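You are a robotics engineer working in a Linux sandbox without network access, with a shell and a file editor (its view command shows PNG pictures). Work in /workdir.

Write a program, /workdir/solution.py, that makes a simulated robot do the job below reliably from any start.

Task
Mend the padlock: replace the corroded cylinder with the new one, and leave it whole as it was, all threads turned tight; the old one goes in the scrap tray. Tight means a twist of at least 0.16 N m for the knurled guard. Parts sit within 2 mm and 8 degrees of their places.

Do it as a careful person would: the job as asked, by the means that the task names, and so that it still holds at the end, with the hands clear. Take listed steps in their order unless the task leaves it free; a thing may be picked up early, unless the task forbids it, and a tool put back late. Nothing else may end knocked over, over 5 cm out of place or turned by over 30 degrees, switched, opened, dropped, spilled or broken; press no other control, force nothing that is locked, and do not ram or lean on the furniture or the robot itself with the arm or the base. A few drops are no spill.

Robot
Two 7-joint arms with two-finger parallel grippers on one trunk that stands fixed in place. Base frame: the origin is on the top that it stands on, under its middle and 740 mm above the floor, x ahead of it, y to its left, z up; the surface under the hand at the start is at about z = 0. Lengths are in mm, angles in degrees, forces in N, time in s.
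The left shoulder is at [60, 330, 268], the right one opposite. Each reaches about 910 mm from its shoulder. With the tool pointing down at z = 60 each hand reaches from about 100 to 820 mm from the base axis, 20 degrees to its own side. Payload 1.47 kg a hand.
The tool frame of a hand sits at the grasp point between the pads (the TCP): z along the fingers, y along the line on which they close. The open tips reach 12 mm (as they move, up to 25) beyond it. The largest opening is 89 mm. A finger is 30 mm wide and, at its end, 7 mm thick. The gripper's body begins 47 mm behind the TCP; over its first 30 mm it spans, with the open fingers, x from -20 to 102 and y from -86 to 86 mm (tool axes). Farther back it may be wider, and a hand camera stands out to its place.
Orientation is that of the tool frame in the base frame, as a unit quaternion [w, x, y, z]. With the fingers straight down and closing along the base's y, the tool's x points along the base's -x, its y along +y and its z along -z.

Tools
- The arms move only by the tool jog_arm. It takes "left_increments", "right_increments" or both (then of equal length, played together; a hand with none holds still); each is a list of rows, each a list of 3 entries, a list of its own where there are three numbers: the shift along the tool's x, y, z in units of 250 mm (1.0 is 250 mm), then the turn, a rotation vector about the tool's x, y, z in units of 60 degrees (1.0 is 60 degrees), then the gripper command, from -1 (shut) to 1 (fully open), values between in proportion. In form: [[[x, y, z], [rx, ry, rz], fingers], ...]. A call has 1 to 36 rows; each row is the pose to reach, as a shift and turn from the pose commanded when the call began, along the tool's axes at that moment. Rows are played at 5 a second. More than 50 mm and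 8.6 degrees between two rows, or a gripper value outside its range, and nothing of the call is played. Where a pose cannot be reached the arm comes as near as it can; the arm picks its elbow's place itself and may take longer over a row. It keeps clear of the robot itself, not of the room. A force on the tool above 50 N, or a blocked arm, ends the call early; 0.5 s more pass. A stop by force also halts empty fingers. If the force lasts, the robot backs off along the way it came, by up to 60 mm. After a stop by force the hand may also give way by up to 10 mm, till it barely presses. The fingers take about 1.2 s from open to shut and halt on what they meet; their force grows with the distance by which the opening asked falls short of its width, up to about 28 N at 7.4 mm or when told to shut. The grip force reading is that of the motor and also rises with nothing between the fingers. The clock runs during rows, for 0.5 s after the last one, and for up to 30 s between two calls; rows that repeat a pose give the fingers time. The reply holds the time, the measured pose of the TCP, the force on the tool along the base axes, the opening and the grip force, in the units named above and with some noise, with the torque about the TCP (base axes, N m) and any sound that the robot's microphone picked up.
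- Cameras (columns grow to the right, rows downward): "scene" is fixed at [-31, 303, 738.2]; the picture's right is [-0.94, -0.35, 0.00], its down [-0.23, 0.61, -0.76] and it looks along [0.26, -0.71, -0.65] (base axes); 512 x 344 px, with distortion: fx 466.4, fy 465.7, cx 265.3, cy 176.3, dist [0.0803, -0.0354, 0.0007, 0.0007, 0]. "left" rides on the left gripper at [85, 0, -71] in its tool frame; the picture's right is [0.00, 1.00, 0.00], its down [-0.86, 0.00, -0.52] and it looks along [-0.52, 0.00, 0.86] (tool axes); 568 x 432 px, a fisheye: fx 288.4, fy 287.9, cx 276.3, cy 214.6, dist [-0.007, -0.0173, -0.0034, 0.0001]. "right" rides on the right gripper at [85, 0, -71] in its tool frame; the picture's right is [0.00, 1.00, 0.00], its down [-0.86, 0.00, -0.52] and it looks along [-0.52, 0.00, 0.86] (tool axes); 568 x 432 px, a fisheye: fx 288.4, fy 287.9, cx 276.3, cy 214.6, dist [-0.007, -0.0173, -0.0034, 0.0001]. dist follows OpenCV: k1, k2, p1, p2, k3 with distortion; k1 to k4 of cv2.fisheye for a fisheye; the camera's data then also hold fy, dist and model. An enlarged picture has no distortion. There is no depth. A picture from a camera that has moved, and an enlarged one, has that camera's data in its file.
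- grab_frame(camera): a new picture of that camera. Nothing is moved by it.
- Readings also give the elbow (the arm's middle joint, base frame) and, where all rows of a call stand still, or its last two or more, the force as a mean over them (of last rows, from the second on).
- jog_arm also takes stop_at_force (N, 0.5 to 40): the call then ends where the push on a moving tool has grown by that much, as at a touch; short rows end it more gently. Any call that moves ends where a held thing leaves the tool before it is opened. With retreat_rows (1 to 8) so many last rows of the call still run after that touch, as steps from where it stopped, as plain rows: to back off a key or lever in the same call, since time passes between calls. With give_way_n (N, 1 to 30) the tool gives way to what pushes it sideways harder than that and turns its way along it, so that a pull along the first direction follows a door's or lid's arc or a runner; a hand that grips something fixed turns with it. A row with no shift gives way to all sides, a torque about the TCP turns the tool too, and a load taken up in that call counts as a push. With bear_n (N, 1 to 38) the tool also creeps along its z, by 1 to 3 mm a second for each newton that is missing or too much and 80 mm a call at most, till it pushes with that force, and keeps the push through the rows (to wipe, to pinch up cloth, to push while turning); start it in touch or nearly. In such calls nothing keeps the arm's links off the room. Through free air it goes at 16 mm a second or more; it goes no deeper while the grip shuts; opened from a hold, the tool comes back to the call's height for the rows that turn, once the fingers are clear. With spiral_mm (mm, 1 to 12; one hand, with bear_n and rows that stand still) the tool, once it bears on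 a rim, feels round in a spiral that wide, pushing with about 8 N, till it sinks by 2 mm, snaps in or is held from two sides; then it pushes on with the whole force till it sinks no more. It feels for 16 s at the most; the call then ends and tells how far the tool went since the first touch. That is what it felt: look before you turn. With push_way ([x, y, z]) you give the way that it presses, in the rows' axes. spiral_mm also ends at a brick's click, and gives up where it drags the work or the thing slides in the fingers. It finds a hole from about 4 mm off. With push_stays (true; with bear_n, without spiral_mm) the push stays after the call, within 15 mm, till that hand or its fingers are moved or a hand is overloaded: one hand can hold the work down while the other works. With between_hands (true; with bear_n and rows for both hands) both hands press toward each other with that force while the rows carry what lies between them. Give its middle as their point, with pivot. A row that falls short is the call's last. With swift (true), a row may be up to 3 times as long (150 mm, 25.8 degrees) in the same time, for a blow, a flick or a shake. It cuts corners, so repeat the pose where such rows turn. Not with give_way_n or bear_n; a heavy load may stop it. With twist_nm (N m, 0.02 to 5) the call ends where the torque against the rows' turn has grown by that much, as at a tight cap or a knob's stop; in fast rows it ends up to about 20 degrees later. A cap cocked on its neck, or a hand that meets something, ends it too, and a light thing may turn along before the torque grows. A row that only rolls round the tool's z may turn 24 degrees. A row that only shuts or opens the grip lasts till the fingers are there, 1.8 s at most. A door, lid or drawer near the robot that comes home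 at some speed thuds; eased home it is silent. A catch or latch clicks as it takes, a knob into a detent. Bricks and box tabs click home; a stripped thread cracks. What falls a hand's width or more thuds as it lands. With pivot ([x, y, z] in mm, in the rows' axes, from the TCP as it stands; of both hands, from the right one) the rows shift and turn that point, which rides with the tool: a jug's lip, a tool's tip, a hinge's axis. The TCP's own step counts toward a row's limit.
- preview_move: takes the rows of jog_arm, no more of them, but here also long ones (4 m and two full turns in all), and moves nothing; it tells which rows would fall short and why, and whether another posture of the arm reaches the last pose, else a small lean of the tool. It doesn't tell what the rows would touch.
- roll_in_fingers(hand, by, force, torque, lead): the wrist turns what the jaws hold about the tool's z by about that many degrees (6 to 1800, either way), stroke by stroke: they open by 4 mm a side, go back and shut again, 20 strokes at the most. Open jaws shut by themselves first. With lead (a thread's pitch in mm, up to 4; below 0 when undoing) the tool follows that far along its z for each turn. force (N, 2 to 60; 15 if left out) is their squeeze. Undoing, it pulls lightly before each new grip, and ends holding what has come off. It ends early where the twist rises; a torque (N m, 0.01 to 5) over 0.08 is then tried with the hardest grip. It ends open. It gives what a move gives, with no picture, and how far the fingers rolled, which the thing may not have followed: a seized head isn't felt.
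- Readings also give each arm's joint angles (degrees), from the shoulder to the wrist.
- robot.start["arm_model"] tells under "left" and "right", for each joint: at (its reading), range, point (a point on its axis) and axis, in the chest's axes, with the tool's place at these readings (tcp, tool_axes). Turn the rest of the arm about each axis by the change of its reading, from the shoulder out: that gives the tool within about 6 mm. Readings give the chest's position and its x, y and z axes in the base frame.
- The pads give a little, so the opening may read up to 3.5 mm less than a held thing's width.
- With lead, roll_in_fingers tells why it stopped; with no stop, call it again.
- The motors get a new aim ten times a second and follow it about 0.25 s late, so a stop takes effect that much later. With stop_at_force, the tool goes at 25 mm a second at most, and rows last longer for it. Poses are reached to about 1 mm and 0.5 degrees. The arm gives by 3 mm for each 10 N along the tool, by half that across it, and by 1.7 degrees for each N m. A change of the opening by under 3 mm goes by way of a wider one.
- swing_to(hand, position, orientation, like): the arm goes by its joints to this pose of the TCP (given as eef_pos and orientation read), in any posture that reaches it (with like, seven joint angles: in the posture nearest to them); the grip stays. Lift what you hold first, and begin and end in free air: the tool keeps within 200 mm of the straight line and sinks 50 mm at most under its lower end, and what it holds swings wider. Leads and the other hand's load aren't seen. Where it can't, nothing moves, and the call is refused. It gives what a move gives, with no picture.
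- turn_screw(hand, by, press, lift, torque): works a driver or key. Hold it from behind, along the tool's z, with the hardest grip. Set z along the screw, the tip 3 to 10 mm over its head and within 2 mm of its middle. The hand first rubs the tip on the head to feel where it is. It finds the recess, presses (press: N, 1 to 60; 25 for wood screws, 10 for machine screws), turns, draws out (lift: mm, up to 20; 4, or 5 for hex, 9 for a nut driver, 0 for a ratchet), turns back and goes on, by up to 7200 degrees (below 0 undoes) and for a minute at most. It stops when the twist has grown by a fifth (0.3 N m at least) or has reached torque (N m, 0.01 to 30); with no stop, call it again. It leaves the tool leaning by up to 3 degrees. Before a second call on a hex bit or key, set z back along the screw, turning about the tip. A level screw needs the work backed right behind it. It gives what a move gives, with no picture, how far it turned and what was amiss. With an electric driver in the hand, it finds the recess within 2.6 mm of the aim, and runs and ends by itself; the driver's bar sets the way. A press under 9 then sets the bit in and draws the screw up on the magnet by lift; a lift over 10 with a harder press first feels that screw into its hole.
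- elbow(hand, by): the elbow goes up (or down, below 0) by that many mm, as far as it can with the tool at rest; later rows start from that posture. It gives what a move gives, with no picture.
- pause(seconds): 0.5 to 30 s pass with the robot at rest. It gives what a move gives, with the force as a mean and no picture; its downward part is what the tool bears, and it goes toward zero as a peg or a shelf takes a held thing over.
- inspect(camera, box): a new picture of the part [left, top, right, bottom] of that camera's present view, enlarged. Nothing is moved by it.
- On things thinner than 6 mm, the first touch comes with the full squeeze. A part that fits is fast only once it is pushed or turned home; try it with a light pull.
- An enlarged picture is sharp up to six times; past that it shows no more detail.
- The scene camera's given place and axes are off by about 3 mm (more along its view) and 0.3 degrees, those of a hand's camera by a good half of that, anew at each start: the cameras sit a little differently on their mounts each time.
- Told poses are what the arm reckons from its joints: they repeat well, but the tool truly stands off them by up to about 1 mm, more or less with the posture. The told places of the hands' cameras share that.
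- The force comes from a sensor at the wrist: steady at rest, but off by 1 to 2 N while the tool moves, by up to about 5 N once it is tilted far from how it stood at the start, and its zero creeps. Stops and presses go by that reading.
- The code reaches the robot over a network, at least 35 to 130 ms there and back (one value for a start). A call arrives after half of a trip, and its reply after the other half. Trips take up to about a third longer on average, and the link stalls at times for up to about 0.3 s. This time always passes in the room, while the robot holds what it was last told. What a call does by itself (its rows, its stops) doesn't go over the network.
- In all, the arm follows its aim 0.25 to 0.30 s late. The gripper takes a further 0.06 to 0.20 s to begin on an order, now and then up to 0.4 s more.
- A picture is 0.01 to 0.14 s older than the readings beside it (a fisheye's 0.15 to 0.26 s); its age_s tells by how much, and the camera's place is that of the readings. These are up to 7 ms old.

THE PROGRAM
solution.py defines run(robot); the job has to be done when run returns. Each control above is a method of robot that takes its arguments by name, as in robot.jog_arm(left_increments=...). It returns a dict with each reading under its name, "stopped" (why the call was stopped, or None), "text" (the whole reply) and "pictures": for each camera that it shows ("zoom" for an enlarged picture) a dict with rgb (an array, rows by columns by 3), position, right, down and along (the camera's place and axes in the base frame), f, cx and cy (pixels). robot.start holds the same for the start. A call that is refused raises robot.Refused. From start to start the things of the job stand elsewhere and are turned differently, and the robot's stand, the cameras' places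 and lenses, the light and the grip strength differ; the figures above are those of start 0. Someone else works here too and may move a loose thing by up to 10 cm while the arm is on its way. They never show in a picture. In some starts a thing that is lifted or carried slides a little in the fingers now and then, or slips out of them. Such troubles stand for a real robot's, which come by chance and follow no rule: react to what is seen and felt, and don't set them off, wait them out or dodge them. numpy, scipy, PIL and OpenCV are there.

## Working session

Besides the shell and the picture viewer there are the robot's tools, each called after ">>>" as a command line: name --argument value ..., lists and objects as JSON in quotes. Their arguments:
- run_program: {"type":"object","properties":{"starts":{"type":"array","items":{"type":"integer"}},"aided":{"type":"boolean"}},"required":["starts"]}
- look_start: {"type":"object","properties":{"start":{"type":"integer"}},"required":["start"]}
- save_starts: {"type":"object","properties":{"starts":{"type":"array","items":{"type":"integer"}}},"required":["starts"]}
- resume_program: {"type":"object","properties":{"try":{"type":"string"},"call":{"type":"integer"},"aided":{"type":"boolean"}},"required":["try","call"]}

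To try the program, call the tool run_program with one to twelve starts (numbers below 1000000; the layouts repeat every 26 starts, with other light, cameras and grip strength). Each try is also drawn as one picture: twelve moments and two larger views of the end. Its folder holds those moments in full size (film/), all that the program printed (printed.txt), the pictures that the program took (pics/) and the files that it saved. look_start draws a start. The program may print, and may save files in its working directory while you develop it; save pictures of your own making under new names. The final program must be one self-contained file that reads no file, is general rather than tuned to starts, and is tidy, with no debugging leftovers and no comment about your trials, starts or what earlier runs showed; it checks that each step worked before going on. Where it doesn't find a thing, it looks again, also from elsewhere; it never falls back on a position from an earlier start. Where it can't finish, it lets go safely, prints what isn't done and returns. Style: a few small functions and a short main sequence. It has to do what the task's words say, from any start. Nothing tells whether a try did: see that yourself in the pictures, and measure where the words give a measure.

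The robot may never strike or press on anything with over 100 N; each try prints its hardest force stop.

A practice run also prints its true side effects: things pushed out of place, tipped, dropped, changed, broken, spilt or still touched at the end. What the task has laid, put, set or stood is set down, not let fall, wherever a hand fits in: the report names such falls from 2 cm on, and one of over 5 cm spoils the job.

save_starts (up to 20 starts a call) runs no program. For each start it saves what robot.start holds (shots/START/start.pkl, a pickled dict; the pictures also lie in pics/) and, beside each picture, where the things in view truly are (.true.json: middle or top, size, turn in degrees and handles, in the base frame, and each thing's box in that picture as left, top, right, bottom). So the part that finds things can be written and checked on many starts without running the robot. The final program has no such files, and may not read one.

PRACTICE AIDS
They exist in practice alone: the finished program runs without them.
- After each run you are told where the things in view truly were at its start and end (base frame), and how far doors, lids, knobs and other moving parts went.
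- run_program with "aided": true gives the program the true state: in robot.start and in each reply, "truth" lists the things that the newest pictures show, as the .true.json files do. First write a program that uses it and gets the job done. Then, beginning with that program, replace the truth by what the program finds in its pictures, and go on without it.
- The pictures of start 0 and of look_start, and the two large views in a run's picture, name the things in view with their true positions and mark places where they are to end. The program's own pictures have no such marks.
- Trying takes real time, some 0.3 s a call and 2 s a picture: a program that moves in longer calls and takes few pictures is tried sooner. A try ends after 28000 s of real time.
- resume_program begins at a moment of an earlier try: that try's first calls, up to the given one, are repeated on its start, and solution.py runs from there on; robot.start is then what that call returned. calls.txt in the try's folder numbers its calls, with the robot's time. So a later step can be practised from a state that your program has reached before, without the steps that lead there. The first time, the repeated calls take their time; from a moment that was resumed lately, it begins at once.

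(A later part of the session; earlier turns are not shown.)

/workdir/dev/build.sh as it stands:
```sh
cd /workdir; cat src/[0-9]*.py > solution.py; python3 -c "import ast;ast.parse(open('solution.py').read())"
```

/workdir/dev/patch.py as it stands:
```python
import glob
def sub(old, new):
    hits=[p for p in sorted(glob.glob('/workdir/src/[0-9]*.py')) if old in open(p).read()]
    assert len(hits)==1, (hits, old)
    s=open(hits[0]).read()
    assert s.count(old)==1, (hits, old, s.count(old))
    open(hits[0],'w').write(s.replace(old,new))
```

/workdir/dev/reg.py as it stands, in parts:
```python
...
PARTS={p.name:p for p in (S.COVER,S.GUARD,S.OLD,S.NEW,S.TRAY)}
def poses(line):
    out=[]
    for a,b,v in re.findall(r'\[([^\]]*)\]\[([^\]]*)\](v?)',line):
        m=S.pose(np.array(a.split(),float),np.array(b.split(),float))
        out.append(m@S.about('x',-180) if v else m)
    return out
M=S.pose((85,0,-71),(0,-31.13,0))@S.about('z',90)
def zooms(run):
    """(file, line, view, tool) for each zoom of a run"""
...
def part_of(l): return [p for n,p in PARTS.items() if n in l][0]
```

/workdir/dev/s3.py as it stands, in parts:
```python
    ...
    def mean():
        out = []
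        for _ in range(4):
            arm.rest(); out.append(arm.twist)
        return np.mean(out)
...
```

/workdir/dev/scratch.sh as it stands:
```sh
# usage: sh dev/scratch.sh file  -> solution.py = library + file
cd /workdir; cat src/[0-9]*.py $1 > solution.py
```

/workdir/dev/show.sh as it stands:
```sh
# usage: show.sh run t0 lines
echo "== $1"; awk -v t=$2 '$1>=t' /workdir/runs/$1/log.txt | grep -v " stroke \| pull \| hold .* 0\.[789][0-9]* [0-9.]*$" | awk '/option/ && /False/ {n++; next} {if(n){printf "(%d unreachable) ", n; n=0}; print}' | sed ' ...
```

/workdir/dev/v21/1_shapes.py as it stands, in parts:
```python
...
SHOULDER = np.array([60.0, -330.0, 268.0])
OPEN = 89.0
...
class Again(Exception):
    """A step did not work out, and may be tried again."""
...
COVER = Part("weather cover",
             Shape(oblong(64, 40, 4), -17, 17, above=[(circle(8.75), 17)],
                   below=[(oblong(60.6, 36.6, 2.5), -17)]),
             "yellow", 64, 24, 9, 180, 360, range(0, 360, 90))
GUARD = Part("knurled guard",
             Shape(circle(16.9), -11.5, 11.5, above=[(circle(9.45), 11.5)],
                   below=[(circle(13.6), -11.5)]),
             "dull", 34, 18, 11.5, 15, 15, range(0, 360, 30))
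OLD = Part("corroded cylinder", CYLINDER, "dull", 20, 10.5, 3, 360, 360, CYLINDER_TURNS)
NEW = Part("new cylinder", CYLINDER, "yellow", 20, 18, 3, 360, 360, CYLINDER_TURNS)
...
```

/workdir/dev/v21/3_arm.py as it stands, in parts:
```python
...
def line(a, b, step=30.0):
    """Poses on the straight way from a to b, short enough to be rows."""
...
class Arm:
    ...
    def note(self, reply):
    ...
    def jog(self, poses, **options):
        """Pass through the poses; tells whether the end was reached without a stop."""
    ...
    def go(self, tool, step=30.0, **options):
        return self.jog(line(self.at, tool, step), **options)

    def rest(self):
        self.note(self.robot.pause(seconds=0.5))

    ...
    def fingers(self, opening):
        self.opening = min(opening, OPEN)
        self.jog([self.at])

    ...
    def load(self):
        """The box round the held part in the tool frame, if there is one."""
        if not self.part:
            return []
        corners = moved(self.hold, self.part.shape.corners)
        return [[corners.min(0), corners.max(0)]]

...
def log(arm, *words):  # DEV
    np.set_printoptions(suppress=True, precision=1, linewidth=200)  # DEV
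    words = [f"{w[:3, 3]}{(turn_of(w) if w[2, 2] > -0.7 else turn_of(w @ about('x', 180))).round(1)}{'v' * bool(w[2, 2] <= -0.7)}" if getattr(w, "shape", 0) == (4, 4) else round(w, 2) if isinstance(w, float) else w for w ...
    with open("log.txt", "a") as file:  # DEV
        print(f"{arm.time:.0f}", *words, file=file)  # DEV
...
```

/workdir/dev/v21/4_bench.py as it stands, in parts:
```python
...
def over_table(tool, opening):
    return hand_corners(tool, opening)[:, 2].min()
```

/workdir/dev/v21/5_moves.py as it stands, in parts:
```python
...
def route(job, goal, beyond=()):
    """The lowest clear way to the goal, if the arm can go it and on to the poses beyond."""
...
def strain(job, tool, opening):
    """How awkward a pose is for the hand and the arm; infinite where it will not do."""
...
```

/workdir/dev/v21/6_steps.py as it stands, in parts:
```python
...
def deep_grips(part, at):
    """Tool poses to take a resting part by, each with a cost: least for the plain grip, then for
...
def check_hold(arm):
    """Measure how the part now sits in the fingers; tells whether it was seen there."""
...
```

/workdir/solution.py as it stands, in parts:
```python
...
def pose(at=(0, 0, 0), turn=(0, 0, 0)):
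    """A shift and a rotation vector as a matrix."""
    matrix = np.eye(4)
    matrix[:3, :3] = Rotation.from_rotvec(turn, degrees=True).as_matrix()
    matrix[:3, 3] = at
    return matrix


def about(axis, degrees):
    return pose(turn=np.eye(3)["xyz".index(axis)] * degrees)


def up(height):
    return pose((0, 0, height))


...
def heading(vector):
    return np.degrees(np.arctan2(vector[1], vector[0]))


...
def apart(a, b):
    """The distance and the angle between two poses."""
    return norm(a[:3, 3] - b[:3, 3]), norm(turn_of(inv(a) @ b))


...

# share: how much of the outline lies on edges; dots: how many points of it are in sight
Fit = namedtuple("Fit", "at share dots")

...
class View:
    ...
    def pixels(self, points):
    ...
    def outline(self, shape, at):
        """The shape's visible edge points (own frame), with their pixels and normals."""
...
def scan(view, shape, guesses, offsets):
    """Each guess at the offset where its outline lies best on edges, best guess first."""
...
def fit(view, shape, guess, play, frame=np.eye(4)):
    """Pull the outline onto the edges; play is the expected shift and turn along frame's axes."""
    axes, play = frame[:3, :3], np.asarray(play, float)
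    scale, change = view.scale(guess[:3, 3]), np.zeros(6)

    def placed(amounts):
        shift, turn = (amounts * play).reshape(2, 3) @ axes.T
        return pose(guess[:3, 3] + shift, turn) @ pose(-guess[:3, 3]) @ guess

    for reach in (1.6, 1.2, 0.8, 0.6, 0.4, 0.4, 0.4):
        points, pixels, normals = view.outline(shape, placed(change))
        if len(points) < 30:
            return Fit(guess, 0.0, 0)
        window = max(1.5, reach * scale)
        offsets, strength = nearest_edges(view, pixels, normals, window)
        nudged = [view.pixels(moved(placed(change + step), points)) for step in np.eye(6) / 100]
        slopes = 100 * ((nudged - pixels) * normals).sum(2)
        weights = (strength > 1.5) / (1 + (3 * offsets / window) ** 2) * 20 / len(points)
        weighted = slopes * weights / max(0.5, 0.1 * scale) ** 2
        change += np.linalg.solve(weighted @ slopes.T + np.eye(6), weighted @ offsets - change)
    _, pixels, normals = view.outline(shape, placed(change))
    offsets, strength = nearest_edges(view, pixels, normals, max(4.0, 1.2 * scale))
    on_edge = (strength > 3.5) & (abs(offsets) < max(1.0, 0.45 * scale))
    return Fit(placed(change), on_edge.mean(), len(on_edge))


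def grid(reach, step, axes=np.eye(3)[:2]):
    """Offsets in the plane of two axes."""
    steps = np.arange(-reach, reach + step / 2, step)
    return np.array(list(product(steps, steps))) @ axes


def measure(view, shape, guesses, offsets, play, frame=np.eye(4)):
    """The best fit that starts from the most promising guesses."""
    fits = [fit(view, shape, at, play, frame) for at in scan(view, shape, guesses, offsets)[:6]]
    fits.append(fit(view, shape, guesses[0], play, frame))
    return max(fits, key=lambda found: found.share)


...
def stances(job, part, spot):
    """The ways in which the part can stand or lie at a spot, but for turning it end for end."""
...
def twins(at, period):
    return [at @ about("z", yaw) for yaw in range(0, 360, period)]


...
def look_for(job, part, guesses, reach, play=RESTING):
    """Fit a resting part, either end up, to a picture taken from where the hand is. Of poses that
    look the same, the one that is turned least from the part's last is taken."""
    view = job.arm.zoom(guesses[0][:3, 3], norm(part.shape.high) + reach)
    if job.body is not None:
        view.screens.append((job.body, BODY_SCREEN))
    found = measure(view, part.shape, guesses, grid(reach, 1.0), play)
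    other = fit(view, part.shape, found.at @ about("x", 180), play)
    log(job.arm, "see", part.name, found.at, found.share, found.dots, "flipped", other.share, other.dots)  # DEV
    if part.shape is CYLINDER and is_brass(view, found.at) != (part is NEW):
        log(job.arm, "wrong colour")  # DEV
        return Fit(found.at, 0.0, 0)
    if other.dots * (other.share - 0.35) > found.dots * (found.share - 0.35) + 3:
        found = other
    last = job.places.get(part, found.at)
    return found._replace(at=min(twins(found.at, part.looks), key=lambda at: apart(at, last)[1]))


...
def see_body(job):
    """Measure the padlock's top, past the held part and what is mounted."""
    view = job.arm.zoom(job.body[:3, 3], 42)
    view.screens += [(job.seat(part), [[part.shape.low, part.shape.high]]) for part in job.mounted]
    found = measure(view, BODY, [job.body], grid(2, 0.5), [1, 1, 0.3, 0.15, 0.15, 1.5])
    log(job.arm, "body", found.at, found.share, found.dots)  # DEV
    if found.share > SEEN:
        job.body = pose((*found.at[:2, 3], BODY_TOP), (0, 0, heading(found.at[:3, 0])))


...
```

```bash
cd /workdir/dev && cp ../solution.py old21.py && cat > p1.py <<'EOF'
from patch import sub
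sub('''# share: how much of the outline lies on edges; dots: how many points of it are in sight
Fit = namedtuple("Fit", "at share dots")''','''# share: how much of the outline lies on edges; proof: the length of edge that it accounts for,
# less a penalty for the rest
Fit = namedtuple("Fit", "at share proof")''')
sub('''    return Fit(placed(change), on_edge.mean(), len(on_edge))''','''    exact = on_edge & (abs(offsets) < max(1.0, 0.25 * scale))
    crowding = (norm(pixels[:, None] - pixels, axis=2) < 0.8 * scale).sum(1)
    return Fit(placed(change), on_edge.mean(), max(0, ((exact - 0.3) / crowding).sum()))''')
sub('''    return max(fits, key=lambda found: found.share)
''','''    enough = 0.85 * max(found.proof for found in fits)
    return max(fits, key=lambda found: (found.proof >= enough, found.share))
''')
sub('''    if other.dots * (other.share - 0.35) > found.dots * (found.share - 0.35) + 3:''','''    if other.proof > found.proof + 2:''')
sub('found.share, found.dots, "flipped", other.share, other.dots)','found.share, found.proof, "flipped", other.share, other.proof)')
sub('found.at, found.share, found.dots)  # DEV','found.at, found.share, found.proof)  # DEV')
EOF
python3 p1.py && sh build.sh && cat > t26.py <<'EOF'
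from reg import *
import old21 as O
from multiprocessing import Pool
class J:
    def in_tray(s,spot): return s.tray
def look(M,view,part,guesses,reach,play):
    found=M.measure(view,part.shape,guesses,M.grid(reach,1.0),play)
    other=M.fit(view,part.shape,found.at@M.about('x',180),play)
    return found,other
def one(run):
    out=[]; body=None
    for name,l,view,t in zooms(run):
        if ' see ' not in l: continue
        part=part_of(l); at=poses(l)[0]
        if at[2,3]>90:
            if body is None: body=S.pose((*at[:2,3],100),(0,0,S.heading(at[:3,0])))
            else: view.screens.append((body,S.BODY_SCREEN))
            args=([S.up(r)@body@S.up(part.seat) for r in (0,3,6)],3,S.SEATED)
        else:
            view.screens.append((body,S.BODY_SCREEN))
            j=J(); j.tray=19.5<at[2,3]<23 and part is S.OLD
            args=(S.stances(j,part,at[:3,3]+[2,-2,0]),6,S.RESTING)
        # share the scan between both versions
        fits=[S.fit(view,part.shape,a,args[2]) for a in S.scan(view,part.shape,args[0],S.grid(args[1],1.0))[:6]]+[S.fit(view,part.shape,args[0][0],args[2])]
        old=max(fits,key=lambda f:f.share); e=0.85*max(f.proof for f in fits); new=max(fits,key=lambda f:(f.proof>=e,f.share))
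        def dots(f): return len(view.outline(part.shape,f.at)[0])
        oo=S.fit(view,part.shape,old.at@S.about('x',180),args[2]); no=oo if new is old else S.fit(view,part.shape,new.at@S.about('x',180),args[2])
        ro=oo if dots(oo)*(oo.share-.35)>dots(old)*(old.share-.35)+3 else old
        rn=no if no.proof>new.proof+2 else new
        out.append((run,name,part.name,tuple(ro),tuple(rn),tuple(new),tuple(no)))
    return out
runs=[os.path.basename(r) for r in sorted(glob.glob('/workdir/runs/02[346]_*'))]
with Pool(2) as p: res=sum(p.map(one,runs,1),[])
pickle.dump(res,open('sees.pkl','wb'))
print(len(res))
for run,name,part,ro,rn,new,no in res:
    p=PARTS[part]
    d=min((S.apart(ro[0],x) for x in S.twins(rn[0],p.looks)),key=lambda x:x[1])
    if (d[0]>1 or d[1]>9) and max(ro[1],rn[1])>0.5:
        print(run,name,part[:9],'old',ro[0][:3,3],ro[0][:3,2],'%.2f %.0f'%ro[1:],'new',rn[0][:3,3],rn[0][:3,2],'%.2f %.0f'%rn[1:],'pair %.0f %.0f'%(new[2],no[2]))
EOF
time python3 t26.py
```

```text
990
023_start12 423 knurled g old [ 198.9 -360.   113.6] [ 0. -0.  1.] 0.86 46 new [ 198.  -359.9  112.1] [0. 0. 1.] 0.82 59 pair 59 32
023_start18 094 knurled g old [ 199.  -359.7  113.6] [-0.  0.  1.] 0.82 42 new [ 198.1 -359.7  112.2] [0. 0. 1.] 0.78 60 pair 60 36
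023_start20 093 knurled g old [ 199.1 -309.6  113.4] [ 0. -0.  1.] 0.84 40 new [ 198.1 -309.5  111.9] [0. 0. 1.] 0.80 43 pair 43 31
023_start20 468 knurled g old [ 199.1 -309.6  113.5] [ 0. -0.  1.] 0.84 44 new [ 198.3 -309.5  112.1] [0. 0. 1.] 0.81 61 pair 61 34
023_start22 428 knurled g old [ 199.  -359.3  113.5] [-0. -0.  1.] 0.84 39 new [ 198.1 -359.3  112. ] [0. 0. 1.] 0.80 54 pair 54 30
023_start23 090 knurled g old [ 199.  -360.2  113.4] [0. 0. 1.] 0.82 41 new [ 198.2 -360.3  112.1] [0. 0. 1.] 0.77 58 pair 58 36
023_start23 473 knurled g old [ 199.3 -359.3  113.6] [0. 0. 1.] 0.82 49 new [ 198.5 -359.3  112.3] [0. 0. 1.] 0.81 62 pair 62 37
023_start25 093 knurled g old [ 199.1 -360.5  113.5] [-0. -0.  1.] 0.85 44 new [ 198.3 -360.5  112.2] [0. 0. 1.] 0.81 59 pair 59 37
023_start26 093 knurled g old [ 199.2 -259.7  113.6] [-0.  0.  1.] 0.84 41 new [ 198.7 -259.7  112.4] [0. 0. 1.] 0.80 59 pair 59 36
023_start26 478 knurled g old [ 199.7 -259.7  113.9] [ 0. -0.  1.] 0.87 50 new [ 198.9 -259.7  112.4] [0. 0. 1.] 0.81 62 pair 62 39
023_start32 113 knurled g old [ 198.1 -361.   113.4] [-0.  0.  1.] 0.82 34 new [ 196.8 -360.8  111.6] [0. 0. 1.] 0.82 48 pair 48 24
023_start41 094 knurled g old [ 198.5 -359.1  113.4] [0. 0. 1.] 0.84 45 new [ 197.7 -359.   112.1] [0. 0. 1.] 0.82 61 pair 61 37
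023_start41 465 knurled g old [ 198.6 -358.8  113.4] [0. 0. 1.] 0.85 39 new [ 197.8 -358.8  112. ] [0. 0. 1.] 0.82 63 pair 63 38
023_start5 094 knurled g old [ 199.  -360.6  113.5] [0. 0. 1.] 0.83 45 new [ 198.1 -360.5  112.2] [0. 0. 1.] 0.77 59 pair 59 35
024_start13 481 new cylin old [ 325.7 -286.4    9.8] [0.5 0.9 0. ] 0.68 28 new [ 325.6 -286.4    9.6] [-0.5 -0.9 -0. ] 0.77 33 pair 28 33
024_start13 491 new cylin old [ 323.4 -284.2    7.6] [ 0.5  0.8 -0. ] 0.69 16 new [ 323.1 -284.6    7.2] [-0.5 -0.9  0. ] 0.82 46 pair 16 46
024_start13 529 new cylin old [ 301.1 -396.5    8.2] [ 0.4 -0.9  0. ] 0.64 5 new [ 300.5 -396.7    8.1] [-0.5  0.9 -0. ] 0.78 19 pair 5 19
024_start13 570 new cylin old [ 270.6 -426.6    6.3] [ 0.3 -1.   0. ] 0.93 45 new [ 270.6 -426.7    6.2] [-0.3  1.  -0. ] 0.94 49 pair 45 49
024_start13 618 new cylin old [180.9 -11.    6.3] [0.4 0.9 0. ] 0.83 46 new [180.9 -11.    6. ] [-0.4 -0.9 -0. ] 0.94 51 pair 46 51
024_start13 757 knurled g old [ 152.9 -162.9   16.9] [ 0.8 -0.7  0. ] 0.51 0 new [ 159.5 -155.8   16.8] [ 0.8 -0.6 -0. ] 0.35 2 pair 2 2
024_start13 1021 knurled g old [ 198.6 -260.1  113.6] [0. 0. 1.] 0.86 43 new [ 197.9 -260.1  112.3] [0. 0. 1.] 0.81 58 pair 58 35
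024_start19 415 new cylin old [ 173.3 -126.8    6.5] [0.9 0.5 0. ] 0.90 49 new [ 173.3 -126.8    6.4] [-0.9 -0.5 -0. ] 0.93 54 pair 49 54
024_start19 459 new cylin old [ 109.1 -107.4    8.4] [0.8 0.5 0. ] 0.92 27 new [ 109.1 -107.6    6.3] [-0.8 -0.5 -0. ] 0.93 51 pair 45 51
024_start19 506 new cylin old [ 181.1 -131.4    6.5] [1.  0.2 0. ] 0.83 36 new [ 181.3 -131.3    6.4] [-1.  -0.2 -0. ] 0.89 47 pair 36 47
024_start19 517 new cylin old [ 180.9 -130.9    6.3] [-1.  -0.2  0. ] 0.94 55 new [ 180.8 -130.9    6.4] [ 1.   0.2 -0. ] 0.94 57 pair 57 55
024_start19 637 new cylin old [ 442.7 -420.2    6.2] [0.8 0.5 0. ] 0.90 35 new [ 442.8 -420.1    5.8] [-0.9 -0.5 -0. ] 0.95 51 pair 35 51
024_start19 663 new cylin old [ 442.8 -420.3    6.2] [ 0.8  0.5 -0. ] 0.90 36 new [ 442.9 -420.2    5.8] [-0.9 -0.5  0. ] 0.94 51 pair 36 51
024_start19 689 new cylin old [ 442.8 -420.6    6.2] [ 0.9  0.5 -0. ] 0.87 39 new [ 442.8 -420.5    5.8] [-0.9 -0.5 -0. ] 0.96 50 pair 39 50
024_start19 740 new cylin old [ 443.  -420.2    6.2] [0.8 0.5 0. ] 0.88 43 new [ 443.1 -420.1    5.9] [-0.9 -0.5 -0. ] 0.94 51 pair 43 51
024_start20 351 new cylin old [ 221.  -143.5    6.5] [0.7 0.7 0. ] 0.87 44 new [ 221.  -143.5    6.4] [-0.7 -0.7 -0. ] 0.94 54 pair 44 54
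024_start20 397 new cylin old [ 302.9 -250.2    9.5] [ 0.3 -1.   0. ] 0.96 38 new [ 302.9 -250.2    9.3] [-0.3  1.  -0. ] 0.96 41 pair 38 41
024_start20 406 new cylin old [ 300.8 -252.8    7.9] [ 0.3 -1.   0. ] 0.71 22 new [ 300.8 -252.9    7.7] [-0.3  1.  -0. ] 0.60 27 pair 22 27
024_start20 533 knurled g old [ 197.4 -309.6  115.7] [-0.  0.  1.] 0.82 46 new [ 198.4 -309.7  117.1] [ 0. -0.  1.] 0.82 61 pair 61 32
024_start20 611 knurled g old [ 199.2 -309.6  113.6] [-0. -0.  1.] 0.85 46 new [ 198.3 -309.5  112.2] [ 0. -0.  1.] 0.81 61 pair 61 35
024_start20 747 weather c old [104.1  21.3  19.8] [-0.8 -0.6 -0. ] 0.71 65 new [104.1  21.2  19.8] [0.8 0.6 0. ] 0.68 80 pair 80 65
024_start20 777 weather c old [104.2  21.2  19.7] [-0.8 -0.6 -0. ] 0.71 65 new [104.3  21.1  19.8] [0.8 0.6 0. ] 0.69 75 pair 75 65
024_start20 815 weather c old [104.3  21.4  19.7] [-0.8 -0.6 -0. ] 0.71 64 new [104.3  21.4  19.8] [0.8 0.6 0. ] 0.68 78 pair 78 64
024_start20 841 weather c old [104.1  21.5  20. ] [-0.8 -0.6 -0. ] 0.71 65 new [104.1  21.4  20. ] [0.8 0.6 0. ] 0.68 79 pair 79 65
024_start20 879 weather c old [103.5  21.9  20.4] [-0.8 -0.6 -0. ] 0.67 44 new [103.6  21.7  20.3] [0.8 0.6 0. ] 0.62 66 pair 66 44
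024_start20 904 weather c old [104.   21.   19.9] [-0.8 -0.6 -0. ] 0.72 66 new [104.   21.1  19.9] [0.8 0.6 0. ] 0.68 83 pair 83 66
024_start20 942 weather c old [104.2  21.5  20.1] [-0.8 -0.6 -0. ] 0.72 65 new [104.1  21.6  20.1] [0.8 0.6 0. ] 0.69 78 pair 78 65
024_start20 968 weather c old [104.   21.3  19.8] [-0.8 -0.6 -0. ] 0.70 63 new [104.1  21.3  19.9] [0.8 0.6 0. ] 0.70 77 pair 77 63
024_start20 1005 weather c old [104.2  21.1  19.6] [-0.8 -0.6 -0. ] 0.72 66 new [104.2  21.   19.8] [0.8 0.6 0. ] 0.68 78 pair 78 66
024_start20 1031 weather c old [104.2  21.1  19.7] [-0.8 -0.6 -0. ] 0.75 64 new [104.2  21.1  19.8] [0.8 0.6 0. ] 0.71 80 pair 80 64
024_start20 1068 weather c old [104.1  21.1  19.7] [-0.8 -0.6 -0. ] 0.71 63 new [104.1  21.1  19.8] [0.8 0.6 0. ] 0.68 79 pair 79 63
024_start20 1094 weather c old [104.3  21.2  19.8] [-0.8 -0.6 -0. ] 0.72 65 new [104.3  21.2  19.9] [0.8 0.6 0. ] 0.69 82 pair 82 65
024_start20 1131 weather c old [104.4  21.3  19.7] [-0.8 -0.6 -0. ] 0.71 65 new [104.4  21.3  19.8] [0.8 0.6 0. ] 0.68 79 pair 79 65
024_start20 1157 weather c old [104.2  21.4  19.7] [-0.8 -0.6 -0. ] 0.72 64 new [104.2  21.4  19.8] [0.8 0.6 0. ] 0.68 81 pair 81 64
024_start25 090 knurled g old [ 199.  -360.6  113.6] [-0. -0.  1.] 0.84 46 new [ 198.1 -360.6  112.2] [0. 0. 1.] 0.81 57 pair 57 37
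024_start25 350 new cylin old [ 222.8 -216.1    6.5] [-0.  1.  0.] 0.86 47 new [ 222.8 -216.     6.5] [ 0. -1. -0.] 0.90 51 pair 51 47
024_start25 483 new cylin old [ 229.4 -192.6    9.8] [ 0.1  1.  -0. ] 0.77 37 new [ 229.4 -192.4    9.8] [-0.1 -1.   0. ] 0.83 37 pair 37 37
024_start25 533 new cylin old [ 255.6 -107.6    9.8] [-0.1  1.  -0. ] 0.77 31 new [ 255.6 -107.3    9.8] [ 0.1 -1.   0. ] 0.88 36 pair 36 31
024_start32 345 new cylin old [ 264.9 -375.5    6.4] [0.9 0.4 0. ] 0.88 40 new [ 264.9 -375.4    6.2] [-0.9 -0.4 -0. ] 0.96 54 pair 40 54
024_start32 585 knurled g old [ 117.6 -554.6   16.9] [-0.9  0.4  0. ] 0.69 1 new [ 117.6 -554.2   16.9] [ 0.9 -0.4 -0. ] 0.57 0 pair 0 1
024_start32 705 knurled g old [ 118.6 -551.4   16.8] [-0.9  0.4  0. ] 0.70 2 new [ 118.6 -551.4   16.8] [ 0.9 -0.4 -0. ] 0.64 3 pair 3 2
024_start32 988 knurled g old [  6.9 -39.1  16.8] [-0.1  1.   0. ] 0.51 0 new [  8.3 -39.3  16.8] [ 0. -1. -0.] 0.37 3 pair 3 2
024_start32 992 knurled g old [  6.3 -39.2  16.7] [-0.1  1.   0. ] 0.54 0 new [  5.2 -39.4  17. ] [ 0. -1.  0.] 0.41 4 pair 4 3
024_start32 1062 knurled g old [ 117.8 -553.5   16.8] [-0.9  0.4  0. ] 0.69 0 new [ 117.9 -553.1   16.8] [ 0.9 -0.4 -0. ] 0.63 2 pair 2 0
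024_start32 1111 knurled g old [ -5.1 -39.2  16.9] [ 0. -1. -0.] 0.65 9 new [ -5.9 -39.2  16.9] [-0.  1.  0.] 0.64 12 pair 9 12
024_start32 1163 knurled g old [  -3.1 -325.8   16.8] [ 0.7 -0.7  0. ] 0.68 0 new [  -7.3 -330.2   16.7] [ 0.7 -0.7  0. ] 0.43 3 pair 3 3
024_start32 1264 knurled g old [ -28.  -334.1   16.8] [-1.  -0.2  0. ] 0.70 3 new [ -28.  -334.2   16.8] [ 1.   0.2 -0. ] 0.64 4 pair 4 3
024_start4 093 knurled g old [ 198.5 -260.1  113.2] [ 0. -0.  1.] 0.88 45 new [ 197.8 -260.1  112.1] [ 0. -0.  1.] 0.84 64 pair 64 36
024_start8 090 knurled g old [ 198.6 -310.1  113.8] [0. 0. 1.] 0.85 43 new [ 197.7 -310.   112.4] [0. 0. 1.] 0.81 62 pair 62 38
024_start8 422 new cylin old [ 286.5 -372.4    6.3] [1.  0.2 0. ] 0.94 51 new [ 286.6 -372.4    6.1] [-1.  -0.2 -0. ] 0.94 55 pair 51 55
026_start28 093 knurled g old [ 199.7 -359.8  113.7] [0. 0. 1.] 0.85 48 new [ 198.8 -359.7  112.4] [0. 0. 1.] 0.78 61 pair 61 38
026_start33 048 weather c old [ 199.4 -361.1  110. ] [0. 0. 1.] 0.92 56 new [ 198.6 -361.1  109.1] [-0.  0.  1.] 0.92 120 pair 120 63
026_start33 467 knurled g old [ 199.6 -360.7  113.4] [-0.  0.  1.] 0.84 43 new [ 198.9 -360.7  112.1] [0. 0. 1.] 0.82 58 pair 58 33
026_start45 351 new cylin old [ 147.8 -191.8    8.4] [1.  0.1 0. ] 0.83 43 new [ 147.6 -191.9    8.1] [-1.  -0.1 -0. ] 0.92 50 pair 43 50
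026_start45 355 new cylin old [ 146.7 -193.1    7.1] [-1.  -0.1 -0. ] 0.72 38 new [ 146.9 -192.9    8.3] [-1.  -0.1 -0. ] 0.69 33 pair 22 33
026_start45 387 new cylin old [ 155.9 -164.3   10.2] [-0.7  0.7 -0. ] 0.88 36 new [ 155.8 -164.3   10. ] [ 0.7 -0.7  0. ] 0.98 37 pair 37 36
026_start45 436 new cylin old [  84.5 -108.3    9.7] [ 1.  -0.1 -0. ] 1.00 38 new [  84.5 -106.7    7. ] [-1.   0.1 -0. ] 0.93 45 pair 43 45
026_start45 654 knurled g old [ 198.3 -260.7  113.5] [0. 0. 1.] 0.82 48 new [ 197.6 -260.7  112.2] [0. 0. 1.] 0.81 66 pair 66 34
026_start46 088 knurled g old [ 198.3 -309.2  113.3] [0. 0. 1.] 0.85 40 new [ 197.6 -309.2  112.1] [ 0. -0.  1.] 0.81 57 pair 57 36
026_start46 466 knurled g old [ 198.7 -309.1  113.4] [0. 0. 1.] 0.84 47 new [ 198.  -309.1  112.1] [ 0. -0.  1.] 0.82 61 pair 61 38
026_start47 094 knurled g old [ 198.8 -308.9  113.5] [ 0. -0.  1.] 0.85 44 new [ 197.9 -308.9  112.1] [0. 0. 1.] 0.81 59 pair 59 34
026_start47 429 knurled g old [ 199.1 -308.8  113.4] [ 0. -0.  1.] 0.84 42 new [ 198.1 -308.7  111.9] [0. 0. 1.] 0.82 64 pair 64 36
026_start51 094 knurled g old [ 198.1 -358.5  113.2] [ 0. -0.  1.] 0.85 42 new [ 197.1 -358.5  111.8] [0. 0. 1.] 0.83 62 pair 62 36
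026_start58 499 knurled g old [ 200.3 -360.6  113.5] [0. 0. 1.] 0.82 38 new [ 199.3 -360.5  112. ] [0. 0. 1.] 0.82 53 pair 53 34
real	2m56.088s
user	5m28.933s
sys	0m6.038s
```

```bash
cd /workdir/dev && cat > t27.py <<'EOF'
from reg import *
res=pickle.load(open('sees.pkl','rb'))
for p in PARTS:
    rs=sorted([r for r in res if r[2]==p and r[4][1]>0.5],key=lambda r:r[4][2])
    print(p,len(rs),'median',np.median([r[4][2] for r in rs]))
    for r in rs[:26]:
        if r[4][2]<32: print('   ',r[0],r[1],r[4][0][:3,3],'%.2f %.0f'%r[4][1:], 'lies' if abs(r[4][0][2,2])<.5 else '')
EOF
python3 t27.py
```

```text
weather cover 175 median 132.39999999999998
knurled guard 147 median 50.53333333333334
    023_start29 355 [ 101.5 -592.1   11.1] 0.82 0 
    024_start32 585 [ 117.6 -554.2   16.9] 0.57 0 lies
    024_start32 643 [ 13.9 -36.   16.9] 0.51 0 lies
    024_start32 693 [ 126.6 -516.9   16.8] 0.52 0 lies
    024_start32 1004 [160.   20.2  11.5] 0.52 0 
    024_start32 1012 [84.6 13.  16.8] 0.53 0 lies
    024_start32 1143 [83.1  9.8 11.4] 0.52 0 
    024_start32 1147 [159.7  20.4  11.4] 0.51 0 
    024_start32 1196 [83.6 10.3 11.4] 0.52 0 
    024_start32 1243 [82.9  9.6 11.3] 0.52 0 
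    024_start32 1251 [159.4  20.1  11.5] 0.55 0 
    024_start32 1062 [ 117.9 -553.1   16.8] 0.63 2 lies
    024_start32 705 [ 118.6 -551.4   16.8] 0.64 3 lies
    024_start32 1264 [ -28.  -334.2   16.8] 0.64 4 lies
    024_start13 807 [ 323.1 -420.3   11.1] 0.57 7 
    023_start32 377 [ 252.  -517.6   11.1] 0.82 9 
    024_start32 1111 [ -5.9 -39.2  16.9] 0.64 12 lies
    026_start58 365 [ 254.  -539.4   11.2] 0.61 13 
    026_start37 359 [ 299.7 -297.    11.3] 0.60 13 
    026_start58 396 [ 310.3 -520.1   11. ] 0.64 14 
    024_start32 1115 [ -6.5 -39.2  16.9] 0.65 15 lies
    026_start27 371 [ 277.2 -562.2   11.3] 0.81 16 
    023_start23 367 [ 300.8 -467.7   11.3] 0.64 16 
    024_start13 922 [ 299.6 -372.3   11.1] 0.65 19 
    023_start12 312 [  60.8 -563.    11.3] 0.79 19 
    023_start5 325 [ 131.4 -540.4   11.2] 0.66 21 
corroded cylinder 69 median 47.96666666666667
new cylinder 260 median 59.974999999999994
    024_start2 330 [ 489.4 -643.8    8.4] 0.51 0 lies
    024_start2 508 [ 488.6 -644.3    8.4] 0.51 0 lies
    024_start13 529 [ 300.5 -396.7    8.1] 0.78 19 lies
    024_start19 511 [ 179.6 -130.8    6.6] 0.82 27 lies
    024_start20 406 [ 300.8 -252.9    7.7] 0.60 27 lies
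scrap tray 103 median 230.36666666666667
```

```bash
cd /workdir && for r in 026_start58 026_start30 026_start37; do echo == $r; grep -B5 -A5 TROUBLE runs/$r/log.txt | sed 's/  */ /g; s/\[ /[/g' | cut -c1-150; done; sh dev/show.sh 026_start45 300 40
```

```text
== 026_start58
476 option 10 7.05 [252.6 -538.3 141.1][-0. 0. -47.2]v [283.7 -47.2 141.1 0. -0. ] 239.88 True
480 see knurled guard [252.4 -538.8 11.2][-0.2 -0.1 6.3] 0.88 168 flipped 0.47 204
482 option 118 0.0 [252.4 -538.7 29.1][-0.1 -0.1 -53.7]v [283.9 -47.3 29.1 -6.3 -0.2] 207.31 True
486 see knurled guard [252.6 -538.5 11.1][-0.1 -0.1 0.5] 0.86 168 flipped 0.57 204
492 grasp knurled guard [252.5 -538.4 29.2][-0.2 0. -59.7]v 0.0 33.67 [-0.1 -0.5 0.1] 20.7
492 TROUBLE the fingers missed the knurled guard
507 option 6 0 [288.7 -504.4 280. ][-0. 0. -37.3]v [287.6 -37.3 280. 0. -0. ] 334.44 True
513 see knurled guard [308.8 -519.8 11. ][0. 0.1 -1.4] 0.65 168 flipped 0.37 202
513 option 10 7.05 [308.8 -519.8 141. ][-0. 0. -37.3]v [312.9 -37.3 141. 0. -0. ] 265.59 True
518 see knurled guard [309. -519.8 11.1][-0.1 -0.1 -1.3] 0.86 168 flipped 0.52 204
519 option 119 0.0 [308.9 -519.7 29. ][0. -0.2 -61.3]v [313. -37.3 29. -24. -0.1] 236.49 True
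== 026_start30
411 see new cylinder [197.8 -259.3 103.3][-0. -0. -91.2] 0.94 108 flipped 0.95 56
424 option 6 0 [306.5 -151.4 280. ][-0. -0. 35.9]v [304.4 35.9 280. 0. -0. ] 345.33 True
430 see knurled guard [324.8 -130.3 11.3][0.1 -0. 3.7] 0.76 168 flipped 0.47 202
432 option 110 0.0 [324.7 -130.3 29.2][0.1 -0.1 33.7]v [331.6 37. 29.2 -3.3 -0.1] 255.39 True
437 see knurled guard [318.9 -135.4 16.8][67.7 71.7 71.7] 0.0 170 flipped 0.0 206
437 TROUBLE the knurled guard is not where it was expected
452 option 6 0 [265.7 -90.5 280. ][-0. -0. 49.3]v [315.7 49.3 280. 0. -0. ] 352.9 True
460 see knurled guard [278.9 -67.8 11.3][0. 0. 0.4] 0.79 168 flipped 0.5 204
462 option 139 0.0 [278.9 -67.9 29.2][0. -0. 30.4]v [341.5 50.1 29.2 -19.7 -0. ] 265.52 True
466 see knurled guard [279.3 -67.7 12.6][-0. 0. 0.] 0.85 170 flipped 0.59 206
475 grasp knurled guard [279.4 -68.6 30.4][0.1 0.3 30. ]v 34.0 33.67 [0.1 0.1 0.1] 28.0
== 026_start37
673 tighten [196.3 -259.1 129.1][-0.1 0.3 15.6]v [0.1 0.2 1. ] [0 0 6 10 12 13 15 18 19 15 19 21 21 21 25 24 27]
687 option 6 0 [235. -101.6 280. ][-0. -0. 52.5]v [287.7 52.5 280. 0. -0. ] 334.54 True
694 see weather cover [250.1 -82.8 16.6][0. 0. 142.7] 1.0 251 flipped 0.63 343
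697 option 55 0.0 [250.1 -82.8 29.5][0. 0. 52.7]v [311.8 52.4 29.5 0.3 0. ] 236.03 True
701 see weather cover [246.7 -87.5 20. ][54.3 88.7 88.7] 0.01 273 flipped 0.01 365
701 TROUBLE the weather cover is not where it was expected
716 option 6 0 [162.7 -57.6 280. ][-0. -0. 69.3]v [291.1 69.3 280. 0. -0. ] 336.68 True
724 see weather cover [173.4 -35.4 16.6][0. 0. 143.5] 1.0 250 flipped 0.63 342
726 option 59 0.0 [173.4 -35.4 29.5][-0. 0. 53.5]v [315.7 69. 29.5 -15.4 0. ] 239.98 True
731 see weather cover [174.7 -36. 17. ][0.1 0. 143.6] 0.98 251 flipped 0.62 343
738 grasp weather cover [174.7 -35.7 30.1][-0.2 -0.1 53.3]v 64.0 64.0 [0.1 0.5 1.2] 27.2
== 026_start45
305 grasp corroded cylinder [199.5 -260.2 137.5][-0.1 -0. 0.1]v 20.0 19.96 [0.2 0. 0.7] 28.0
310 option 20 8.7 [197.1 -433.2 55.2][-0.6 15.6 4.1]v [171.6 -37. 55.2 41.2 15.6] 157.88 True
315 see scrap tray [192.5 -436. 15.3][-0.1 -0. 76.7] 0.85 524 flipped 0.3 335
322 set down corroded cylinder [186.8 -434.1 22.9][-11.8 11.9 -84.6] True 0.53
326 see scrap tray [192.9 -436. 15.3][-0.1 -0. 76.8] 0.85 555 flipped 0.25 335
327 see corroded cylinder [183.3 -435.2 21.2][0. -0. -81.7] 0.89 153 flipped 0.97 101
341 option 6 0 [70.7 -130.3 280. ][-0. -0. 86.9]v [200. 86.9 280. 0. -0. ] 287.15 True
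345 see new cylinder [63.7 -204.7 16.9][-0.1 -0. 79.9] 0.94 155 flipped 1.0 103
347 option 59 13.67 [68.6 -198.9 35.4][-11. 20.1 56.6]v [131.4 86.3 35.4 -28.9 22. ] 148.01 True
353 see new cylinder [63. -205.6 17.1][-0.1 -0. 80.4] 0.91 154 flipped 0.96 102
361 grasp new cylinder [67.4 -200. 35.5][-10.6 20. 56.9]v 14.7 14.98 [1. 0.4 0.8] 27.6
363 option 121 -11.91 [162.9 -130.4 35.1][-3.7 21.7 18.9]v [224.6 62.7 35.1 -43.6 21.9] 227.09 True
380 set down new cylinder [155.8 -131.6 17.8][-0.2 -1.2 40.2] True 0.64
395 option 6 0 [149.8 -151.3 280. ][-0. -0. 63.3]v [200. 63.3 280. 0. -0. ] 287.15 True
402 see new cylinder [157.3 -130.2 17. ][0. -0. 41.6] 0.89 154 flipped 0.93 102
404 option 144 1.13 [157.3 -130.2 41. ][-0. -0. 131.6]v [222.2 64. 41. 67.5 -0. ] 147.43 True
412 see new cylinder [156.1 -131.4 17.1][0. -0. 41.8] 0.92 153 flipped 1.0 101
421 grasp new cylinder [155.9 -131.1 41.6][0.3 -0.1 131.8]v 20.0 19.96 [0.2 -0.4 0.7] 27.8
427 TROUBLE the new cylinder slipped out of the fingers
441 option 6 0 [171. -163.6 280. ][-0. -0. 56.3]v [200. 56.3 280. 0. -0. ] 287.15 True
447 see new cylinder [148.2 -191.9 8.4][-87.1 52. -81.4] 0.81 156 flipped 0.92 104
447 option 7 6.92 [207.9 -185.9 138.4][-0. -0. 5.8]v [206.5 44.3 138.4 -38.5 -0. ] 175.51 True
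453 see new cylinder [147.2 -192.7 8.4][-86.9 52.4 -81.7] 0.45 154 flipped 0.68 102
(1 unreachable) 468 option 32 -20.0 [135.4 -221.3 31.3][-44.7 13. 141.7]v [132.3 55.3 31.3 92.3 35. ] 121.17 True
484 nudged [135.4 -221.3 31.3][-44.7 13. 141.7]v [134.8 -173.3 31.5][-44.5 12.8 141.6]v None
484 TROUBLE there is no pose that the arm can reach
501 option 6 0 [163.3 -158.7 280. ][-0. -0. 58.9]v [200. 58.9 280. 0. -0. ] 287.15 True
507 see new cylinder [156.3 -164.6 10. ][101.2 -19.3 86.2] 0.99 103 flipped 0.9 155
507 option 7 7.78 [113.1 -123. 140.2][-0. -0. 136.1]v [213.7 75.6 140.2 60.5 -0. ] 182.11 True
514 see new cylinder [153.2 -166.9 6.3][-20.8 100.6 -84.9] 0.99 94 flipped 0.86 146
515 option 7 43.95 [149.5 -163.5 30.7][-17.8 7.2 134.8]v [189. 61.7 30.7 74. 15. ] 140.8 True
519 see new cylinder [153.4 -167.2 6.6][-20.7 100.6 -85. ] 1.0 103 flipped 0.87 155
527 grasp new cylinder [149.5 -163.3 31.3][-17.8 7. 134.9]v 19.6 19.79 [0.7 -0.9 0.9] 28.3
529 option 115 68.0 [90.1 -108.6 31.1][0.8 15.2 -6.1]v [223.5 82.3 31.1 -88.4 15.2] 158.77 True
550 set down new cylinder [83.7 -108. 6.6][56.8 74.3 47.2] True 0.06
565 option 6 0 [86.1 -131.7 280. ][-0. -0. 82.5]v [200. 82.5 280. 0. -0. ] 287.15 True
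573 see new cylinder [85.4 -107.8 9.7][113.3 14.8 110.3] 1.0 84 flipped 1.0 84
573 option 7 8.44 [25.9 -99.9 139.7][-0. -0. 172.4]v [232.6 98.4 139.7 74. -0. ] 196.54 True
580 see new cylinder [84.7 -107.5 6.3][56.8 74.3 46.9] 0.98 103 flipped 0.65 155
581 option 11 17.15 [96.1 -108.8 32. ][1.9 30. -7.1]v [224.1 80.7 32. -88. 30. ] 186.25 True
```

```bash
cd /workdir/dev && cat > p2.py <<'EOF'
from patch import sub
sub('''    if other.proof > found.proof + 2:
        found = other
''','''    likely, other = sorted((found, other), key=lambda end: -end.at[:3, 2] @ guesses[0][:3, 2])
    found = other if other.proof > likely.proof + 2 else likely
''')
sub('''        nexts = sorted(deep_grips(part, put @ arm.hold), key=lambda grip: grip[0])[:2]
''','''        nexts = sorted(deep_grips(part, put @ arm.hold), key=lambda grip: grip[0])[:2]
        gap = max(0, 2 - over_table(put, arm.width))
''')
sub('''            place = pose(spot, (0, 0, heading(spot - SHOULDER) + roll))
            cost += 60 * quarters + abs(roll) / 45 + strain(job, place @ put, opening)
''','''            place = pose(spot + [0, 0, gap], (0, 0, heading(spot - SHOULDER) + roll))
            cost += 60 * quarters + 20 * gap + abs(roll) / 45 + strain(job, place @ put, opening)
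''')
sub('''                arm.go(up(40) @ arm.at)
            step(job''','''                arm.go(up(40) @ arm.at)
            if attempt and arm.part:
                check_hold(arm)
            step(job''')
EOF
python3 p2.py && sh build.sh && grep -h -B1 "slipped" ../runs/02[036]_*/log.txt ../runs/01[6-9]*/log.txt | sed 's/  */ /g; s/\[ /[/g' | cut -c1-110
```

```text
484 hold knurled guard [0.7 0.1 17.3][0.1 0.7 -0. ]v change [0.2 -0.1 1. ][-0.1 -0.7 0. ] 0.95 33.6
486 TROUBLE the knurled guard slipped out of the fingers
--
399 hold new cylinder [-0.5 0.1 24.4][0.2 -0.1 89.9]v change [0.2 -0.4 -0.5][0.4 0.3 0. ] 0.75 20.0
404 TROUBLE the new cylinder slipped out of the fingers
--
423 hold new cylinder [-0.5 0.1 23.8][-0.2 -0.5 89.9]v change [0.1 0. 0.8][-0.2 0.2 0.2] 0.86 20.0
427 TROUBLE the new cylinder slipped out of the fingers
--
302 grasp corroded cylinder [197.9 -360.6 134.8][-0.2 -0. 0.3]v 20.0 19.96 [0.4 -0.5 0.3] 28.0
304 TROUBLE the corroded cylinder slipped out of the fingers
--
548 hold knurled guard [0.9 0.1 16.4][-0.1 1.2 -0.2]v change [0.8 -0.1 1.3][-0. -1. 0.1] 0.92 33.6
551 TROUBLE the knurled guard slipped out of the fingers
```

```bash
cd /workdir && cat > dev/s4.py <<'EOF'


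# ---- test only: let go of parts on some carries
_travel, _dropped, _plan = travel, set(), []


def travel(job, goal, way=None):
    arm = job.arm
    if not _plan:
        _plan.append(np.random.default_rng(int(abs(arm.robot.start["right_eef_pos"][0]) * 10) + int(arm.lens["f"] * 1000)))
        keys = [(COVER, False), (GUARD, False), (OLD, False), (NEW, True), (GUARD, True), (COVER, True)]
        _plan.append([keys[k] for k in _plan[0].choice(6, 3, replace=False, p=[.13, .13, .13, .25, .18, .18])])
    rng, keys = _plan
    key = arm.part and (arm.part, bool(norm((goal - job.body)[:2, 3]) < 15))
    if key and key not in _dropped and any(key[0] is k[0] and key[1] == k[1] for k in keys):
        part = arm.part
        _dropped.add(key)
        way = way or route(job, goal)
        length = np.cumsum([apart(a, b)[0] for a, b in zip([arm.at] + way, way)])
        k = max(1, int(np.searchsorted(length, length[-1] * rng.uniform(0.0, 0.95))))
        if k > 14:
            arm.jog(way[:k - 10])
            way, k = line(arm.at, way[k - 10], 40) + way[k - 9:], 10
        way = line(arm.at, way[0], 40) + way[1:] + [way[-1]] * 3
        rows = arm.rows(way[:k + 1])
        for row in rows[max(0, k - 2):]:
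            row[2] = float(min(1, 2 * (arm.width + 12) / OPEN - 1))
        arm.part = None
        arm.note(arm.robot.jog_arm(right_increments=rows))
        job.places[part] = arm.at @ arm.hold
        arm.rest()
        arm.fingers(0)
        log(arm, "DROP", part.name, arm.at, k, len(way))
        raise Again(f"TEST drop of the {part.name}")
    return _travel(job, goal, way)
EOF
sh dev/scratch.sh dev/s4.py
```

```text
(no output)
```

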